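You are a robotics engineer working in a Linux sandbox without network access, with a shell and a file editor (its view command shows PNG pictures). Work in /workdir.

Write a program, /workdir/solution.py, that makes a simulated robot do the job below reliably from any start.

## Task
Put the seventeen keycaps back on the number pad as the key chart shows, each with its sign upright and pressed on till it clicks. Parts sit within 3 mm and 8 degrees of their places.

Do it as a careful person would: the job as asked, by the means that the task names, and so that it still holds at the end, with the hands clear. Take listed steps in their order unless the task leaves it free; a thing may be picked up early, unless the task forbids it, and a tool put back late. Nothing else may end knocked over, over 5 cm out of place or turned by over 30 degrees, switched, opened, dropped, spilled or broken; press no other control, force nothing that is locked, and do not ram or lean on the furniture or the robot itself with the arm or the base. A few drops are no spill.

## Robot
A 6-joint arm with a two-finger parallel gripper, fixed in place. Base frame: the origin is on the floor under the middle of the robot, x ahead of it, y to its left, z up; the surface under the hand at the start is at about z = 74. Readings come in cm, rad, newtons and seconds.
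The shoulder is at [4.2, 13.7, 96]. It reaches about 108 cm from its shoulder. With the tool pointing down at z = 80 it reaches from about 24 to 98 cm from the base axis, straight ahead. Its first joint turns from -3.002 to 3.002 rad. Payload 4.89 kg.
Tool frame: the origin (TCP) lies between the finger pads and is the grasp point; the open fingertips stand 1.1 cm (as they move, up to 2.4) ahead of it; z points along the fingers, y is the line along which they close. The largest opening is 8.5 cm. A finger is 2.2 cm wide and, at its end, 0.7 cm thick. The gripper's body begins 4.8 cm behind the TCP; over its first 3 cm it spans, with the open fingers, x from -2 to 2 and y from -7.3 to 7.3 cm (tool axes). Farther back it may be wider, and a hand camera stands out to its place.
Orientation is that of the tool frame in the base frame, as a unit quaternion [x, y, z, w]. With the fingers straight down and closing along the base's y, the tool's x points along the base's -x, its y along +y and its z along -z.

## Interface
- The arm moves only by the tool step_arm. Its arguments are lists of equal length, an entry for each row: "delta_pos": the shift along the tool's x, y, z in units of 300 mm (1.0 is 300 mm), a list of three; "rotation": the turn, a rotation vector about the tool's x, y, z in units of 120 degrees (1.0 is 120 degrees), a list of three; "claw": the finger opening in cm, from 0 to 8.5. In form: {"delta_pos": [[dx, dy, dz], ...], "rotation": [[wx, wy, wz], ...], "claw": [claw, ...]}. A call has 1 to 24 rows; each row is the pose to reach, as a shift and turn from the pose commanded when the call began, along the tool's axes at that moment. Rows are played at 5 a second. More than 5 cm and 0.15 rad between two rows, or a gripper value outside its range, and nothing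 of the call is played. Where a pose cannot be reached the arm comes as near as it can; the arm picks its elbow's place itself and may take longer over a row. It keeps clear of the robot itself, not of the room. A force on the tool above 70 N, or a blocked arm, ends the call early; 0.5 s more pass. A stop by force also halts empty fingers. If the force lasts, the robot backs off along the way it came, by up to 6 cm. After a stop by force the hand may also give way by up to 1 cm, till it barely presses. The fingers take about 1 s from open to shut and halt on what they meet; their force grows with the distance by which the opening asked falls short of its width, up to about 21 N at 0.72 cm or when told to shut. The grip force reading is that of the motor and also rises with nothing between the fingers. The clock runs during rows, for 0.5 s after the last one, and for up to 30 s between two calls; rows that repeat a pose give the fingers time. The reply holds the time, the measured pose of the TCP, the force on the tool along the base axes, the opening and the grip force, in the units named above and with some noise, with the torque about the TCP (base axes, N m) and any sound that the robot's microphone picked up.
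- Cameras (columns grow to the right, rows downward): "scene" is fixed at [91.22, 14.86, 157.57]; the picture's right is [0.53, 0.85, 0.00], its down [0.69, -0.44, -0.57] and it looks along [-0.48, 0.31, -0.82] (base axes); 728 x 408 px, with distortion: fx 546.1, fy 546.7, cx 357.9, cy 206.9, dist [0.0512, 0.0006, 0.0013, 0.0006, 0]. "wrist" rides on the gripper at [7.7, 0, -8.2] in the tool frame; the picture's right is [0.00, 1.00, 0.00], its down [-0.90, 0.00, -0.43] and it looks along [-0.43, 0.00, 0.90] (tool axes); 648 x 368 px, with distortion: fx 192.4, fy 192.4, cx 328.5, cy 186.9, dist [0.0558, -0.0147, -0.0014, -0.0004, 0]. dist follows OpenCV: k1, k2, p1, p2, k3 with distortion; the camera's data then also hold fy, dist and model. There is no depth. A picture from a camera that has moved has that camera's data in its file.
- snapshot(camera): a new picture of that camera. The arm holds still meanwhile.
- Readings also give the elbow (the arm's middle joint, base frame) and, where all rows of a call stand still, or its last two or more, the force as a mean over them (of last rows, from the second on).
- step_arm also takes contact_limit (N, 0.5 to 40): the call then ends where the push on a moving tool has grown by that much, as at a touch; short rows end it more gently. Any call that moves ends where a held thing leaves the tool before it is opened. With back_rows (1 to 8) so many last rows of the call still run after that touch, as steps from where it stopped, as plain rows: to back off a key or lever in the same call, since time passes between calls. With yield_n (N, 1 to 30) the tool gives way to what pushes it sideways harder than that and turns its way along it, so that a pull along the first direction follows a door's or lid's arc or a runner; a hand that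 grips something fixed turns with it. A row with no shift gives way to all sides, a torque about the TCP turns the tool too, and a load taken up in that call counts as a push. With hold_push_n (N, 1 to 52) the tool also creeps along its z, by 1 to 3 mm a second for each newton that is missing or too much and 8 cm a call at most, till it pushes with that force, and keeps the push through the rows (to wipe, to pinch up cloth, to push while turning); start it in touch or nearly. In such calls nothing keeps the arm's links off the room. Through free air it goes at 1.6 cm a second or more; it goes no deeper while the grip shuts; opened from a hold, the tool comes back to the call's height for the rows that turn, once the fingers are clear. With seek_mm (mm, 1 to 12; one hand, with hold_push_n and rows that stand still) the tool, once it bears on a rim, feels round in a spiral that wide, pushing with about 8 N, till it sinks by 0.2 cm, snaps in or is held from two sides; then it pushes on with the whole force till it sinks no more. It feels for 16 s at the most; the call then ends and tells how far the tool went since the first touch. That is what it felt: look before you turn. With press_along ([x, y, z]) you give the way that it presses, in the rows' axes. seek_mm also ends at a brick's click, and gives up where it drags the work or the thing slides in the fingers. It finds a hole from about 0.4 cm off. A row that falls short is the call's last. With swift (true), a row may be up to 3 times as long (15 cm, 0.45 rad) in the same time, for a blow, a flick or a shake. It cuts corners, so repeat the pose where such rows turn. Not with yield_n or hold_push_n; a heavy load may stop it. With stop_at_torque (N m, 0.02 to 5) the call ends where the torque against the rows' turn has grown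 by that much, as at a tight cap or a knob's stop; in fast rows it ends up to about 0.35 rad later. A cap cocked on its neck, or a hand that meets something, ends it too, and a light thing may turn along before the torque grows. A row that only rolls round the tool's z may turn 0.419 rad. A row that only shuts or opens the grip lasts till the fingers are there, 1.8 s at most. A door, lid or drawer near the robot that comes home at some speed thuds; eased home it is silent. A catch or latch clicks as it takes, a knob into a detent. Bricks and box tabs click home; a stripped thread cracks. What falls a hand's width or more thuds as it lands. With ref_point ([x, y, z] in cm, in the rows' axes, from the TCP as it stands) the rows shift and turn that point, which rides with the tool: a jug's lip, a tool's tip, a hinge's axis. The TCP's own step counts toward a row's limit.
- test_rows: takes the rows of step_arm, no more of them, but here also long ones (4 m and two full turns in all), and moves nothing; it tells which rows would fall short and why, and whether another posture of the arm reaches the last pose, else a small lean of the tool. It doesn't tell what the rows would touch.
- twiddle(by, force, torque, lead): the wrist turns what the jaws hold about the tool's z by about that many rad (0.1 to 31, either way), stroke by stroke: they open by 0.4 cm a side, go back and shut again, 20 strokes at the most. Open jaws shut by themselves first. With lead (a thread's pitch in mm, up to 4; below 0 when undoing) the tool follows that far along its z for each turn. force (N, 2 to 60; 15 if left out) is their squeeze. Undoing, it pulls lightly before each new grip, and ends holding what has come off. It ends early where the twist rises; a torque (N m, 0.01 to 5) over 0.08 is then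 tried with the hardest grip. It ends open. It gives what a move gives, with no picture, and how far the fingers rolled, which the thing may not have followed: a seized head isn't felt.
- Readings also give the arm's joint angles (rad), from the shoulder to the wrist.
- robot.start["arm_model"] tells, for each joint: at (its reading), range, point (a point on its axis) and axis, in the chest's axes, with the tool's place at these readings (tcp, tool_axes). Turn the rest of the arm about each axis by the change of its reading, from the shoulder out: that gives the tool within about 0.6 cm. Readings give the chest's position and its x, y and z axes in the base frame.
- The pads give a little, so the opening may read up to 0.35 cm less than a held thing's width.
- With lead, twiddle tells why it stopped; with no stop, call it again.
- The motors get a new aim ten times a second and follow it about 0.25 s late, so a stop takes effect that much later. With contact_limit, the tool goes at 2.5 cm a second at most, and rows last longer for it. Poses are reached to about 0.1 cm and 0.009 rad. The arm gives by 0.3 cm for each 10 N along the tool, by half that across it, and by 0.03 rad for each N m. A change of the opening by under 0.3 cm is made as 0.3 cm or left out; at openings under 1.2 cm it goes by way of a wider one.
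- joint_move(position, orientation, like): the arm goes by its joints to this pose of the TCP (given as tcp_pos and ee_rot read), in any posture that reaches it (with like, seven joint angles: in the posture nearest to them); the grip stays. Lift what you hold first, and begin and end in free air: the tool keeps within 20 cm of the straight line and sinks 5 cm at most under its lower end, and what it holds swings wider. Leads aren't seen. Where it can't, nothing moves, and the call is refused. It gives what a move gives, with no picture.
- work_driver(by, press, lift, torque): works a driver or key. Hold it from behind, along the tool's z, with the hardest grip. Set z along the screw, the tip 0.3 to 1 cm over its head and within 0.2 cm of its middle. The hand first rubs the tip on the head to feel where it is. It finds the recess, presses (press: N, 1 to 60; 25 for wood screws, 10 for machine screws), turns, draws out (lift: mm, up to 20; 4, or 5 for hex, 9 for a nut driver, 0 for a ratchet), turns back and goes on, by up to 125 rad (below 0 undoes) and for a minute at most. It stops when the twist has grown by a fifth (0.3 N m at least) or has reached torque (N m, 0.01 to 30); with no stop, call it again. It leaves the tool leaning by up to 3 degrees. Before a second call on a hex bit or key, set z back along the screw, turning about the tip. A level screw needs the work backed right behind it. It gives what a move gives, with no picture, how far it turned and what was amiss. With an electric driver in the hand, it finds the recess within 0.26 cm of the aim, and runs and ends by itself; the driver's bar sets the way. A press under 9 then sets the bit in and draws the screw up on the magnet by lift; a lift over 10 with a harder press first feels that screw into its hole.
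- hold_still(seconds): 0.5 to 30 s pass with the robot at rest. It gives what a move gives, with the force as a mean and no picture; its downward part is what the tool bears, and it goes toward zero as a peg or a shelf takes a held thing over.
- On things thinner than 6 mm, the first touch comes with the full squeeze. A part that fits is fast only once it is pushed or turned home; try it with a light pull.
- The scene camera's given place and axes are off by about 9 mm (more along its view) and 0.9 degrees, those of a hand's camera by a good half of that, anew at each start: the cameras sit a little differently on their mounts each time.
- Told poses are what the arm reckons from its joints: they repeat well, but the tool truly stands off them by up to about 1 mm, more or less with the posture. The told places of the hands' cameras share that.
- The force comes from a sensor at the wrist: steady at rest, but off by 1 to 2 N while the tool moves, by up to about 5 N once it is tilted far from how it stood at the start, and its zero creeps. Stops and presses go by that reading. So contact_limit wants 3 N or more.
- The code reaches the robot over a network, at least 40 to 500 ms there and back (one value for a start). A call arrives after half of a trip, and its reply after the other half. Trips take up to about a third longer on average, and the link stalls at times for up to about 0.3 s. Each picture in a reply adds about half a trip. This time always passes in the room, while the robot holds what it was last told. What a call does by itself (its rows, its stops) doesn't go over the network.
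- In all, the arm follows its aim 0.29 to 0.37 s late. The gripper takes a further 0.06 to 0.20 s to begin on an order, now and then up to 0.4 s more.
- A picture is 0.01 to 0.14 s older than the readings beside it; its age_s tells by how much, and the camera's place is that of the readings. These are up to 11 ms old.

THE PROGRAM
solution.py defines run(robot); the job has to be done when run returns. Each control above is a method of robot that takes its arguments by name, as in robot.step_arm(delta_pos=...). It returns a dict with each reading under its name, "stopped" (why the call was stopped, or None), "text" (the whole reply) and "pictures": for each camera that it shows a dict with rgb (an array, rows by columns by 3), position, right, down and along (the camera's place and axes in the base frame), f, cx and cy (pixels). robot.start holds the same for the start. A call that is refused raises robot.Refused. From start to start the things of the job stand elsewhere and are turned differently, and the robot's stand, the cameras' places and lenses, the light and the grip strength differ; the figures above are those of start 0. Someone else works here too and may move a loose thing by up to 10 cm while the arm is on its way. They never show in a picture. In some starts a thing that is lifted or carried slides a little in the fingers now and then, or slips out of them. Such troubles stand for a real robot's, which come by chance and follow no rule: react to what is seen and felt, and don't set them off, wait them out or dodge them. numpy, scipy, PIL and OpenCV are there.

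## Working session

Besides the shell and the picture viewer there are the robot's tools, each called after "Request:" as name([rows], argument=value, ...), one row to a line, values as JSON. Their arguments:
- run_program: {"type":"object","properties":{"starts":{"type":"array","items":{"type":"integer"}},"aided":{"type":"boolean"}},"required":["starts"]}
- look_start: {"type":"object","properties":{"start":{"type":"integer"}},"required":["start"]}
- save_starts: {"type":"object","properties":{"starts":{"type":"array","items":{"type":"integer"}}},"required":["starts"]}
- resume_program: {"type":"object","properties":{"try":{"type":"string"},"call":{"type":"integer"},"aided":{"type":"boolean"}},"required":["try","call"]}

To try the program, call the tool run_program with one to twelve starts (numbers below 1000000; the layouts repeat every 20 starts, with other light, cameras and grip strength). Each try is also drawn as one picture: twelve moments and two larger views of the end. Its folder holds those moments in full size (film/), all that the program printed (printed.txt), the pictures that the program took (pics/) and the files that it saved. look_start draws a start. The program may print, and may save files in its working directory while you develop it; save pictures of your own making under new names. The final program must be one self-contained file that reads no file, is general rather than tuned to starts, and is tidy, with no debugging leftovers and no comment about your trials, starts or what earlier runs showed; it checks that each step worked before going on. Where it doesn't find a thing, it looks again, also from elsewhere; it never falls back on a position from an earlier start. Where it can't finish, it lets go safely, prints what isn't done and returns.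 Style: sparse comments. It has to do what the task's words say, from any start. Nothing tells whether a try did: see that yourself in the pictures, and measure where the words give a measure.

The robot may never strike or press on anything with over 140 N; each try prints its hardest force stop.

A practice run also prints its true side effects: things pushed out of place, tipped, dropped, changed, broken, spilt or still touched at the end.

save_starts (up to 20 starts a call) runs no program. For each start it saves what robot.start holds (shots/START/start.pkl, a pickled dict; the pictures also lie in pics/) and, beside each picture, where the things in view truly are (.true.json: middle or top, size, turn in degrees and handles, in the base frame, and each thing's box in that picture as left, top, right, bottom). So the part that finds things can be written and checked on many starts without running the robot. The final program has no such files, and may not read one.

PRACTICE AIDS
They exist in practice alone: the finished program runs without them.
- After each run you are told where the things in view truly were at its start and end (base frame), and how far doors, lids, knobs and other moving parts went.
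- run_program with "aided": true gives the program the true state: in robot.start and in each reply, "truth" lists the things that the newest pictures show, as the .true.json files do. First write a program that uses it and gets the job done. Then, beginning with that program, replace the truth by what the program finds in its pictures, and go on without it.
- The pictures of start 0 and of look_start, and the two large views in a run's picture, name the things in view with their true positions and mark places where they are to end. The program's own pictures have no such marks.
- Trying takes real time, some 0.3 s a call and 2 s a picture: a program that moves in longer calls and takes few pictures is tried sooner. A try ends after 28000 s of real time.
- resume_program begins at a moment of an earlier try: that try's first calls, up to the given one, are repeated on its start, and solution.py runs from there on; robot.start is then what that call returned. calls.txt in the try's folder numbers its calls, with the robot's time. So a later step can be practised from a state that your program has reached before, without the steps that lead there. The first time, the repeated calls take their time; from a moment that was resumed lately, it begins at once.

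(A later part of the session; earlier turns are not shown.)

Request:
run_program(starts=[5,7,8,11,14,15,18,37], aided=true)

```text
start 5: the program ran to its end; ended at 2652 s after 1252 calls; force stops 0; side effects: none; picture: runs/014_start5/film.png
truly, at the start (base frame, cm): lock keycap middle [40.8, 48.1, 75.1], turned -131.0 degrees; slash keycap middle [26.6, 46.8, 74.6], turned 57.0 degrees; star keycap middle [78.6, 42.2, 74.6], turned 128.0 degrees; minus keycap middle [32.2, 49.4, 75.1], turned -177.0 degrees; seven keycap middle [27.6, 38.4, 74.6], turned 81.0 degrees; eight keycap middle [60.4, 65.7, 75.0], turned -157.0 degrees; nine keycap middle [48.9, 61.1, 75.1], turned 108.0 degrees; four keycap middle [68.4, 35.2, 74.6], turned 114.0 degrees; five keycap middle [39.3, 42.5, 75.1], turned -78.0 degrees; six keycap middle [64.2, 48.7, 75.1], turned 122.0 degrees; one keycap middle [50.7, 40.4, 74.9], turned -160.0 degrees; two keycap middle [63.4, 44.5, 75.1], turned -136.0 degrees; three keycap middle [44.3, 42.3, 75.1], turned 89.0 degrees; plus keycap middle [44.0, 61.1, 75.1], turned -121.0 degrees; enter keycap middle [58.4, 52.3, 75.1], turned 26.0 degrees; zero keycap middle [55.3, 60.7, 75.1], turned 12.0 degrees
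truly, at the end (base frame, cm): lock keycap middle [47.2, 54.6, 77.2], turned 0.0 degrees; slash keycap middle [49.1, 54.6, 77.2], turned 1.0 degrees; star keycap middle [51.0, 54.6, 77.2], turned 0.0 degrees; minus keycap middle [52.9, 54.6, 77.2], turned 1.0 degrees; seven keycap middle [47.2, 52.7, 77.2], turned 1.0 degrees; eight keycap middle [49.1, 52.7, 77.2], turned 0.0 degrees; nine keycap middle [51.0, 52.7, 77.2], turned 0.0 degrees; four keycap middle [47.2, 50.8, 77.2], turned 0.0 degrees; five keycap middle [49.1, 50.8, 77.2], turned 0.0 degrees; six keycap middle [51.0, 50.8, 77.2], turned 0.0 degrees; one keycap middle [47.2, 48.9, 77.2], turned 0.0 degrees; two keycap middle [49.1, 48.9, 77.2], turned -1.0 degrees; three keycap middle [51.0, 48.9, 77.2], turned -1.0 degrees; plus keycap middle [52.9, 51.8, 77.2], turned 0.0 degrees; enter keycap middle [52.9, 47.9, 77.2], turned 0.0 degrees; zero keycap middle [48.1, 47.0, 77.2], turned 0.0 degrees
All seventeen keycaps are on the pad and pressed home.
dev: t 2652 real 2734 calls 1252 pics 303 {'put_on': 52, 'pick': 52, 'set_down': 16, 'search_near': 12, 'circle': 28, 'follow_pad': 0, 'survey': 2} drops 11 slips 2

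start 7: the program ran to its end; ended at 2315 s after 1106 calls; force stops 0; side effects: none; picture: runs/014_start7/film.png
truly, at the start (base frame, cm): lock keycap middle [31.0, 47.3, 75.1], turned 110.0 degrees; slash keycap middle [13.3, 48.6, 74.6], turned -47.0 degrees; star keycap middle [65.2, 48.5, 75.1], turned -34.0 degrees; minus keycap middle [41.4, 39.8, 74.6], turned 135.0 degrees; seven keycap middle [25.8, 50.0, 75.1], turned -6.0 degrees; eight keycap middle [60.1, 61.9, 75.1], turned -37.0 degrees; nine keycap middle [52.6, 61.7, 75.1], turned 161.0 degrees; four keycap middle [66.2, 35.7, 74.6], turned 98.0 degrees; five keycap middle [31.6, 40.4, 74.9], turned 148.0 degrees; six keycap middle [52.3, 50.0, 75.1], turned -11.0 degrees; one keycap middle [56.9, 40.3, 74.9], turned 138.0 degrees; two keycap middle [36.3, 40.6, 74.9], turned 110.0 degrees; three keycap middle [53.0, 44.8, 75.1], turned -111.0 degrees; plus keycap middle [25.5, 64.2, 75.1], turned -15.0 degrees; enter keycap middle [48.3, 61.0, 75.1], turned -45.0 degrees; zero keycap middle [34.4, 64.9, 75.1], turned 152.0 degrees
truly, at the end (base frame, cm): lock keycap middle [42.5, 54.7, 77.2], turned -1.0 degrees; slash keycap middle [44.4, 54.7, 77.2], turned -2.0 degrees; star keycap middle [46.3, 54.6, 77.2], turned -1.0 degrees; minus keycap middle [48.2, 54.6, 77.2], turned -1.0 degrees; seven keycap middle [42.4, 52.8, 77.2], turned -1.0 degrees; eight keycap middle [44.3, 52.8, 77.2], turned -1.0 degrees; nine keycap middle [46.2, 52.7, 77.2], turned -1.0 degrees; four keycap middle [42.4, 50.9, 77.2], turned -1.0 degrees; five keycap middle [44.3, 50.8, 77.2], turned -1.0 degrees; six keycap middle [46.2, 50.8, 77.2], turned -1.0 degrees; one keycap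 middle [42.4, 49.0, 77.2], turned -2.0 degrees; two keycap middle [44.3, 48.9, 77.2], turned 0.0 degrees; three keycap middle [46.2, 48.9, 77.2], turned -2.0 degrees; plus keycap middle [48.1, 51.7, 77.2], turned 1.0 degrees; enter keycap middle [48.1, 47.9, 77.2], turned -2.0 degrees; zero keycap middle [43.3, 47.1, 77.2], turned -1.0 degrees
All seventeen keycaps are on the pad and pressed home.
dev: t 2315 real 2529 calls 1106 pics 289 {'put_on': 38, 'pick': 34, 'set_down': 6, 'search_near': 9, 'circle': 24, 'follow_pad': 1, 'survey': 4} drops 8 slips 0

start 8: the program ran to its end; ended at 2824 s after 1218 calls; force stops 0; side effects: none; picture: runs/014_start8/film.png
truly, at the start (base frame, cm): lock keycap middle [31.5, 44.8, 74.6], turned -86.0 degrees; slash keycap middle [17.9, 42.4, 74.6], turned 17.0 degrees; star keycap middle [65.7, 41.9, 74.6], turned 146.0 degrees; minus keycap middle [53.5, 44.9, 74.6], turned 105.0 degrees; seven keycap middle [24.6, 46.0, 75.0], turned -16.0 degrees; eight keycap middle [52.2, 62.7, 75.1], turned -153.0 degrees; nine keycap middle [40.2, 66.1, 75.1], turned 60.0 degrees; four keycap middle [74.4, 58.4, 74.6], turned -15.0 degrees; five keycap middle [28.2, 49.6, 75.1], turned 75.0 degrees; six keycap middle [68.2, 62.2, 74.6], turned 169.0 degrees; one keycap middle [54.3, 53.2, 75.1], turned -33.0 degrees; two keycap middle [43.0, 47.1, 75.1], turned -29.0 degrees; three keycap middle [36.6, 55.0, 75.1], turned 27.0 degrees; plus keycap middle [25.1, 61.6, 75.1], turned -13.0 degrees; enter keycap middle [31.4, 56.7, 75.1], turned -56.0 degrees; zero keycap middle [30.8, 68.0, 75.1], turned -100.0 degrees
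truly, at the end (base frame, cm): lock keycap middle [38.8, 57.6, 75.3], turned -5.0 degrees; slash keycap middle [44.3, 59.7, 77.2], turned -1.0 degrees; star keycap middle [46.3, 59.6, 77.2], turned 1.0 degrees; minus keycap middle [48.2, 59.6, 77.2], turned -1.0 degrees; seven keycap middle [42.4, 57.8, 77.2], turned 2.0 degrees; eight keycap middle [44.3, 57.8, 77.2], turned -1.0 degrees; nine keycap middle [46.2, 57.7, 77.2], turned -1.0 degrees; four keycap middle [42.4, 55.9, 77.2], turned 0.0 degrees; five keycap middle [44.3, 55.8, 77.2], turned -1.0 degrees; six keycap middle [46.2, 55.8, 77.2], turned 0.0 degrees; one keycap middle [42.4, 54.0, 77.2], turned -2.0 degrees; two keycap middle [44.3, 53.9, 77.2], turned 0.0 degrees; three keycap middle [46.2, 53.9, 77.2], turned 1.0 degrees; plus keycap middle [48.1, 56.8, 77.2], turned -1.0 degrees; enter keycap middle [48.1, 52.9, 77.2], turned -1.0 degrees; zero keycap middle [43.3, 52.1, 77.2], turned -1.0 degrees
Not on the pad: Num Lock
dev: t 2824 real 2853 calls 1218 pics 338 {'put_on': 57, 'pick': 40, 'set_down': 9, 'search_near': 24, 'circle': 30, 'follow_pad': 1, 'survey': 6} drops 8 slips 0

start 11: the program ran to its end; ended at 1687 s after 839 calls; force stops 0; side effects: none; picture: runs/014_start11/film.png
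truly, at the start (base frame, cm): lock keycap middle [48.6, -55.8, 75.0], turned 40.0 degrees; slash keycap middle [59.2, -53.2, 74.6], turned -88.0 degrees; star keycap middle [9.5, -68.8, 74.6], turned -103.0 degrees; minus keycap middle [25.8, -65.0, 75.1], turned 174.0 degrees; seven keycap middle [59.1, -45.9, 74.6], turned 151.0 degrees; eight keycap middle [15.4, -77.6, 75.1], turned -54.0 degrees; nine keycap middle [45.3, -76.5, 75.1], turned -139.0 degrees; four keycap middle [7.3, -54.1, 74.6], turned -19.0 degrees; five keycap middle [36.3, -57.9, 75.1], turned 10.0 degrees; six keycap middle [27.9, -57.2, 75.1], turned -89.0 degrees; one keycap middle [27.0, -61.0, 75.1], turned -114.0 degrees; two keycap middle [19.1, -55.4, 74.9], turned 128.0 degrees; three keycap middle [47.8, -60.2, 75.1], turned -11.0 degrees; plus keycap middle [48.8, -66.4, 75.1], turned -171.0 degrees; enter keycap middle [25.3, -70.1, 75.1], turned 145.0 degrees; zero keycap middle [51.4, -74.2, 75.1], turned 96.0 degrees
truly, at the end (base frame, cm): lock keycap middle [37.9, -69.6, 77.2], turned 180.0 degrees; slash keycap middle [36.0, -69.6, 77.2], turned 179.0 degrees; star keycap middle [34.1, -69.6, 77.2], turned 180.0 degrees; minus keycap middle [32.2, -69.6, 77.2], turned 178.0 degrees; seven keycap middle [37.9, -67.7, 77.2], turned 179.0 degrees; eight keycap middle [36.0, -67.7, 77.2], turned -180.0 degrees; nine keycap middle [34.1, -67.7, 77.2], turned -180.0 degrees; four keycap middle [37.9, -65.8, 77.2], turned -180.0 degrees; five keycap middle [36.0, -65.8, 77.2], turned 180.0 degrees; six keycap middle [34.1, -65.8, 77.2], turned -180.0 degrees; one keycap middle [37.9, -63.9, 77.2], turned -178.0 degrees; two keycap middle [36.0, -63.9, 77.2], turned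 180.0 degrees; three keycap middle [34.1, -63.9, 77.2], turned 180.0 degrees; plus keycap middle [32.2, -66.8, 77.2], turned -180.0 degrees; enter keycap middle [32.2, -63.0, 77.2], turned 180.0 degrees; zero keycap middle [36.9, -62.0, 77.2], turned -179.0 degrees
All seventeen keycaps are on the pad and pressed home.
dev: t 1687 real 1785 calls 839 pics 182 {'put_on': 31, 'pick': 31, 'set_down': 6, 'search_near': 8, 'circle': 12, 'follow_pad': 0, 'survey': 1} drops 8 slips 0

start 14: the program ran to its end; ended at 2157 s after 869 calls; force stops 0; side effects: none; picture: runs/014_start14/film.png
truly, at the start (base frame, cm): lock keycap middle [22.2, 40.1, 74.8], turned 147.0 degrees; slash keycap middle [12.9, 45.5, 74.6], turned 134.0 degrees; star keycap middle [65.3, 35.5, 74.6], turned -28.0 degrees; minus keycap middle [62.8, 60.2, 74.9], turned -22.0 degrees; seven keycap middle [9.5, 37.0, 74.6], turned 57.0 degrees; eight keycap middle [53.2, 62.1, 75.1], turned -114.0 degrees; nine keycap middle [47.1, 54.0, 75.1], turned 15.0 degrees; four keycap middle [60.4, 51.5, 75.1], turned 89.0 degrees; five keycap middle [34.2, 42.1, 75.1], turned 83.0 degrees; six keycap middle [54.2, 44.8, 75.1], turned -6.0 degrees; one keycap middle [47.7, 48.9, 75.1], turned 25.0 degrees; two keycap middle [29.9, 47.5, 75.1], turned -52.0 degrees; three keycap middle [39.2, 41.4, 75.1], turned 95.0 degrees; plus keycap middle [20.6, 61.1, 75.1], turned -112.0 degrees; enter keycap middle [29.6, 63.5, 75.1], turned 137.0 degrees; zero keycap middle [21.2, 52.1, 75.1], turned 137.0 degrees
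truly, at the end (base frame, cm): lock keycap middle [37.2, 54.6, 77.2], turned 0.0 degrees; slash keycap middle [39.1, 54.6, 77.2], turned 0.0 degrees; star keycap middle [41.0, 54.6, 77.2], turned -2.0 degrees; minus keycap middle [42.9, 54.6, 77.2], turned 0.0 degrees; seven keycap middle [37.2, 52.7, 77.2], turned 1.0 degrees; eight keycap middle [39.1, 52.7, 77.2], turned 0.0 degrees; nine keycap middle [41.0, 52.7, 77.2], turned 1.0 degrees; four keycap middle [37.2, 50.8, 77.2], turned 1.0 degrees; five keycap middle [39.1, 50.8, 77.2], turned 0.0 degrees; six keycap middle [41.0, 50.8, 77.2], turned 0.0 degrees; one keycap middle [37.2, 48.9, 77.2], turned -1.0 degrees; two keycap middle [39.1, 48.9, 77.2], turned 1.0 degrees; three keycap middle [41.0, 48.9, 77.2], turned 0.0 degrees; plus keycap middle [42.9, 51.7, 77.2], turned 0.0 degrees; enter keycap middle [42.9, 47.9, 77.2], turned 0.0 degrees; zero keycap middle [38.1, 47.0, 77.2], turned 0.0 degrees
All seventeen keycaps are on the pad and pressed home.
dev: t 2157 real 2134 calls 869 pics 190 {'put_on': 35, 'pick': 35, 'set_down': 12, 'search_near': 6, 'circle': 13, 'follow_pad': 0, 'survey': 1} drops 6 slips 0

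start 15: the program ran to its end; ended at 3410 s after 1542 calls; force stops 0; side effects: none; picture: runs/014_start15/film.png
truly, at the start (base frame, cm): lock keycap middle [70.0, -5.8, 75.1], turned -93.0 degrees; slash keycap middle [67.4, 9.8, 74.6], turned 119.0 degrees; star keycap middle [75.0, -43.4, 74.6], turned -20.0 degrees; minus keycap middle [70.3, -35.7, 75.1], turned -127.0 degrees; seven keycap middle [62.1, 3.4, 74.6], turned -54.0 degrees; eight keycap middle [79.8, -12.1, 75.1], turned -32.0 degrees; nine keycap middle [83.8, -6.1, 75.1], turned -59.0 degrees; four keycap middle [68.7, -46.4, 74.6], turned 104.0 degrees; five keycap middle [60.6, -9.4, 74.9], turned 57.0 degrees; six keycap middle [62.6, -22.6, 75.1], turned -79.0 degrees; one keycap middle [59.9, -33.5, 74.6], turned 28.0 degrees; two keycap middle [63.1, -37.4, 75.1], turned 93.0 degrees; three keycap middle [61.4, -13.7, 75.1], turned 22.0 degrees; plus keycap middle [78.5, -6.2, 75.1], turned -81.0 degrees; enter keycap middle [80.4, -34.5, 75.1], turned -31.0 degrees; zero keycap middle [76.2, -34.3, 75.1], turned 82.0 degrees
truly, at the end (base frame, cm): lock keycap middle [74.7, -17.8, 77.2], turned -90.0 degrees; slash keycap middle [68.2, 7.9, 74.8], turned -86.0 degrees; star keycap middle [74.8, -21.6, 77.2], turned -87.0 degrees; minus keycap middle [74.8, -23.5, 77.2], turned -89.0 degrees; seven keycap middle [72.8, -17.8, 77.2], turned -89.0 degrees; eight keycap middle [72.9, -19.7, 77.2], turned -89.0 degrees; nine keycap middle [72.9, -21.6, 77.2], turned -89.0 degrees; four keycap middle [70.9, -17.9, 77.2], turned -90.0 degrees; five keycap middle [71.0, -19.8, 77.2], turned -90.0 degrees; six keycap middle [71.0, -21.7, 77.2], turned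 -90.0 degrees; one keycap middle [69.0, -17.9, 77.2], turned -89.0 degrees; two keycap middle [69.0, -19.8, 77.2], turned -90.0 degrees; three keycap middle [69.1, -21.7, 77.2], turned -89.0 degrees; plus keycap middle [71.9, -23.6, 77.2], turned -90.0 degrees; enter keycap middle [68.1, -23.6, 77.2], turned -88.0 degrees; zero keycap middle [67.1, -18.8, 77.2], turned -90.0 degrees
Stopped: dev time limit
Not on the pad: /
dev: t 3410 real 3774 calls 1542 pics 434 {'put_on': 48, 'pick': 47, 'set_down': 14, 'search_near': 14, 'circle': 51, 'follow_pad': 1, 'survey': 6} drops 12 slips 4

start 18: the program ran to its end; ended at 1976 s after 949 calls; force stops 0; side effects: none; picture: runs/014_start18/film.png
truly, at the start (base frame, cm): lock keycap middle [31.7, 56.6, 74.6], turned -71.0 degrees; slash keycap middle [26.4, 46.5, 74.6], turned -23.0 degrees; star keycap middle [82.7, 47.8, 74.6], turned 44.0 degrees; minus keycap middle [42.0, 48.4, 75.1], turned -119.0 degrees; seven keycap middle [32.6, 38.4, 74.6], turned 120.0 degrees; eight keycap middle [37.6, 59.1, 75.1], turned 18.0 degrees; nine keycap middle [35.8, 67.2, 75.1], turned -148.0 degrees; four keycap middle [73.7, 58.1, 75.1], turned -179.0 degrees; five keycap middle [56.3, 46.6, 75.1], turned 116.0 degrees; six keycap middle [66.7, 45.9, 75.0], turned -177.0 degrees; one keycap middle [69.8, 50.5, 75.1], turned 23.0 degrees; two keycap middle [51.5, 46.7, 75.1], turned 166.0 degrees; three keycap middle [46.7, 46.9, 75.1], turned -29.0 degrees; plus keycap middle [48.8, 66.7, 75.1], turned 84.0 degrees; enter keycap middle [63.5, 63.8, 75.1], turned 148.0 degrees; zero keycap middle [42.8, 68.7, 75.1], turned 17.0 degrees
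truly, at the end (base frame, cm): lock keycap middle [52.3, 59.7, 77.2], turned -1.0 degrees; slash keycap middle [54.2, 59.7, 77.2], turned -1.0 degrees; star keycap middle [56.1, 59.6, 77.2], turned -1.0 degrees; minus keycap middle [58.0, 59.6, 77.2], turned -1.0 degrees; seven keycap middle [52.2, 57.8, 77.2], turned -1.0 degrees; eight keycap middle [54.1, 57.8, 77.2], turned -1.0 degrees; nine keycap middle [56.0, 57.7, 77.2], turned -1.0 degrees; four keycap middle [52.2, 55.9, 77.2], turned -2.0 degrees; five keycap middle [54.1, 55.9, 77.2], turned -1.0 degrees; six keycap middle [56.0, 55.8, 77.2], turned -2.0 degrees; one keycap middle [52.2, 54.0, 77.2], turned -3.0 degrees; two keycap middle [54.1, 53.9, 77.2], turned 0.0 degrees; three keycap middle [56.0, 53.9, 77.2], turned 0.0 degrees; plus keycap middle [57.9, 56.8, 77.2], turned 0.0 degrees; enter keycap middle [57.9, 53.0, 77.2], turned -1.0 degrees; zero keycap middle [53.1, 52.0, 77.2], turned -1.0 degrees
All seventeen keycaps are on the pad and pressed home.
dev: t 1976 real 2034 calls 949 pics 208 {'put_on': 38, 'pick': 36, 'set_down': 10, 'search_near': 9, 'circle': 17, 'follow_pad': 0, 'survey': 1} drops 7 slips 3

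start 37: the program ran to its end; ended at 1963 s after 968 calls; force stops 0; side effects: none; picture: runs/014_start37/film.png
truly, at the start (base frame, cm): lock keycap middle [42.2, 45.9, 75.0], turned 29.0 degrees; slash keycap middle [35.2, 36.9, 74.6], turned 62.0 degrees; star keycap middle [75.0, 52.4, 75.1], turned 176.0 degrees; minus keycap middle [68.2, 48.2, 75.1], turned -134.0 degrees; seven keycap middle [25.7, 46.0, 74.6], turned 164.0 degrees; eight keycap middle [68.8, 70.7, 74.9], turned 0.0 degrees; nine keycap middle [75.6, 70.7, 75.0], turned -125.0 degrees; four keycap middle [80.9, 52.4, 74.6], turned 95.0 degrees; five keycap middle [47.5, 53.8, 75.1], turned -83.0 degrees; six keycap middle [56.6, 46.4, 75.1], turned 33.0 degrees; one keycap middle [63.1, 45.0, 74.6], turned 158.0 degrees; two keycap middle [49.3, 45.0, 74.6], turned -42.0 degrees; three keycap middle [40.3, 55.2, 75.1], turned -111.0 degrees; plus keycap middle [70.7, 58.1, 75.1], turned 91.0 degrees; enter keycap middle [69.9, 65.9, 75.1], turned -75.0 degrees; zero keycap middle [52.1, 65.8, 75.1], turned -84.0 degrees
truly, at the end (base frame, cm): lock keycap middle [52.2, 59.6, 77.2], turned 1.0 degrees; slash keycap middle [54.1, 59.6, 77.2], turned 0.0 degrees; star keycap middle [56.0, 59.6, 77.2], turned 1.0 degrees; minus keycap middle [57.9, 59.6, 77.2], turned 0.0 degrees; seven keycap middle [52.2, 57.7, 77.2], turned -1.0 degrees; eight keycap middle [54.1, 57.7, 77.2], turned 0.0 degrees; nine keycap middle [56.0, 57.7, 77.2], turned -2.0 degrees; four keycap middle [52.1, 55.8, 77.2], turned -2.0 degrees; five keycap middle [54.1, 55.8, 77.2], turned -3.0 degrees; six keycap middle [56.0, 55.8, 77.2], turned 0.0 degrees; one keycap middle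 [52.1, 53.9, 77.2], turned -1.0 degrees; two keycap middle [54.0, 53.9, 77.2], turned 0.0 degrees; three keycap middle [56.0, 53.9, 77.2], turned 0.0 degrees; plus keycap middle [57.9, 56.8, 77.2], turned -2.0 degrees; enter keycap middle [57.9, 53.0, 77.2], turned 0.0 degrees; zero keycap middle [53.1, 52.0, 77.2], turned 0.0 degrees
All seventeen keycaps are on the pad and pressed home.
dev: t 1963 real 2023 calls 968 pics 199 {'put_on': 40, 'pick': 38, 'set_down': 11, 'search_near': 10, 'circle': 11, 'follow_pad': 0, 'survey': 1} drops 9 slips 1
```

```bash
cd /workdir; for s in 5 7 8 11 14 15 18 37; do echo "== $s"; python3 dev/brief.py 014/$s | grep "!\|noG\|search\|follow\|o o\|SLIP" | cut -c1-110 | head -12; done
```

```text
== 5
302 1 o c:1@49,48 t143 G(-2.60,0.50,1.1) !pick
317 1 o c:1@49,48 t143 G(2.10,0.75,1.0) !pick
441 + e:+@44,61 t0 G SLIP DROP
464 + e:+@45,59 t0 G !pick
477 + e:+@45,59 t0 G !pick
720 - e:-@32,49 t0 G DROP o o o
1024 7 o c:7@43,44 t95 G(-0.85,0.75,0.1) !pick
1039 7 o c:7@43,44 t95 G(0.65,0.75,0.1) !pick
1095 . e:.@59,48 t0 G SLIP !carry !place search
1262 1 o c:1@43,48 t95 G(-1.10,0.50,0.2) !pick
== 7
34 6 o search
257 - e:-@54,50 t0 G !pad_stays follow DONE
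772 * e:*@52,53 t0 G !pick
874 4 e:4@66,36 t0 G DROP o o o
981 survey o c:4@45,50 t0 o o o o
1080 survey o c:5@44,49 t175 o o o o
1129 5 o c:5@44,51 t166 G(-2.85,0.20,2.0) !pick
1195 2 o c:2@44,49 t169 G(-2.60,0.20,1.1) !pick
== 8
73 2 e:2@43,47 t0 G DROP o o c:2@42,48 t96
187 2 e:2@38,50 t0 G !pick
256 8 e:8@52,63 t0 G !pick
338 9 o c:9@40,66 t0 G !pick
357 9 o search
809 7 o c:7@37,56 t178 G(-2.35,0.75,1.0) !pick
825 7 o c:7@37,56 t179 G(-2.35,0.75,1.0) !pick
861 NL o search
975 NL o search
1083 NL o search
1094 NL o search
1125 7 e:7@38,55 t0 G !pick
== 11
69 - e:-@26,-65 t0 G DROP o o o c:-@27,-66 t95
136 1 e:1@27,-61 t0 G DROP o o c:1@27,-63 t93
235 En e:Enter@25,-70 t0 G DROP o o c:Enter@27,-67 t95
== 14
503 0 e:0@21,52 t0 G DROP o o c:0@38,44 t179
== 15
72 . e:.@61,-18 t0 G SLIP !carry !place search o o o c:.@60,-17 t95
227 . o c:.@60,-17 t95 G(-0.85,0.75,0.1) !pick
243 . o c:.@60,-17 t96 G(0.65,0.75,0.1) !pick
278 . o c:.@67,-11 t96 G(-1.10,0.75,0.2) set_do SLIP !carry search o o c:.@75,-14 t95
320 8 e:8@80,-12 t0 G DROP o o o c:8@76,-15 t93
725 - e:-@74,-23 t25 G(-0.25,0.75,0.0) SLIP !pick
761 - e:-@68,-29 t0 G !pad_stays follow DONE
1150 * e:*@75,-43 t0 G SLIP DROP
1297 / e:/@67,10 t0 G DROP o o o
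1397 survey o o o o o
1456 survey o o o o o
1508 survey o o o o o
== 18
243 5 e:5@63,50 t0 G !pick
344 3 e:3@47,47 t0 G SLIP !carry !place search o o c:3@51,43 t97
843 4 e:4@46,53 t0 G SLIP !place search o c:4@52,56 t1
991 7 e:7@33,38 t0 G SLIP DROP
== 37
34 . e:.@62,55 t0 G DROP o o c:.@62,54 t94
1091 7 e:7@26,46 t0 G SLIP !carry !place search
```

```bash
cd /workdir && ls && wc -l src/*.py && cat dev/build.sh && cat dev/brief.py
```

```text
dev
pics
runs
shots
solution.py
src
start0
v
   63 src/a_head.py
  120 src/b_arm.py
  126 src/c_view.py
   99 src/d_pad.py
   34 src/e_signs.py
  260 src/f_caps.py
   96 src/f_shape.py
  128 src/g_room.py
   57 src/h_grasp.py
  556 src/i_job.py
 1539 total
#!/bin/bash
cd /workdir
cat src/*.py > solution.py
if [ "$1" != final ]; then echo "FLAGS, EXTRA_TRACE = '$1', '$2'.split()" >> solution.py; cat dev/z_debug.py >> solution.py; fi
python3 -c "import solution" && wc -l solution.py
import re,sys
L=open('runs/%s/trace.txt'%sys.argv[1].replace('/','_start')).read().split('\n'); K='NL / * - 7 8 9 + 4 5 6 1 2 3 En 0 .'.split()
lo,hi=(int(x) for x in sys.argv[2:4]) if len(sys.argv)>3 else (0,99999)
rows=[]
for i,l in enumerate(L):
    s=l.strip(); top=not l.startswith(' ')
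    if top and '->' not in s: rows.append([i,'%d %s'%(i,K[int(s.split()[1])] if s.startswith('put_on') else s)]); continue
    a=None
    if m:=re.match(r'(examine|circle)-> <(.*?) \[([^\]]*)\] tilt (\S+)',s): a='%s:%s@%s t%s'%(m[1][0],m[2],','.join('%.0f'%float(x) for x in m[3].split()[:2]),m[4])
    elif s.startswith('circle '): a='o'
    elif m:=re.match(r'pick .*<G .* w (\S+) lean (\S+) bite (\S+) shift (\S+) land \[(\S+) (\S+)\]',s): a='G' if m[2]=='0.00' and m[3]=='0.40' else 'G(%s,%s,%.1f)'%(m[2],m[3],float(m[6]))
    elif s.startswith('choose_grasp-> None'): a='noG'
    elif s in('pick-> False','press-> False','place-> False') or s.startswith(('carry-> False','pad_stays-> False')): a='!'+s.split('-')[0]
    elif s=='press-> True': a='DONE'
    elif s.split(' ')[0] in('set_down','search_near','DROP','follow_pad'): a=s.split(' ')[0][:6]
    elif 'left the tool' in s: a='SLIP'
    if a: rows[-1].append(a)
for r in rows:
    t=' '.join(r[1:]).replace('DROP !carry !place search','DROP')
    if lo<=r[0]<hi and not re.fullmatch(r'\d+ \S+ e:.*? t0 G DONE',t) and len(r)>2: print(t)
```

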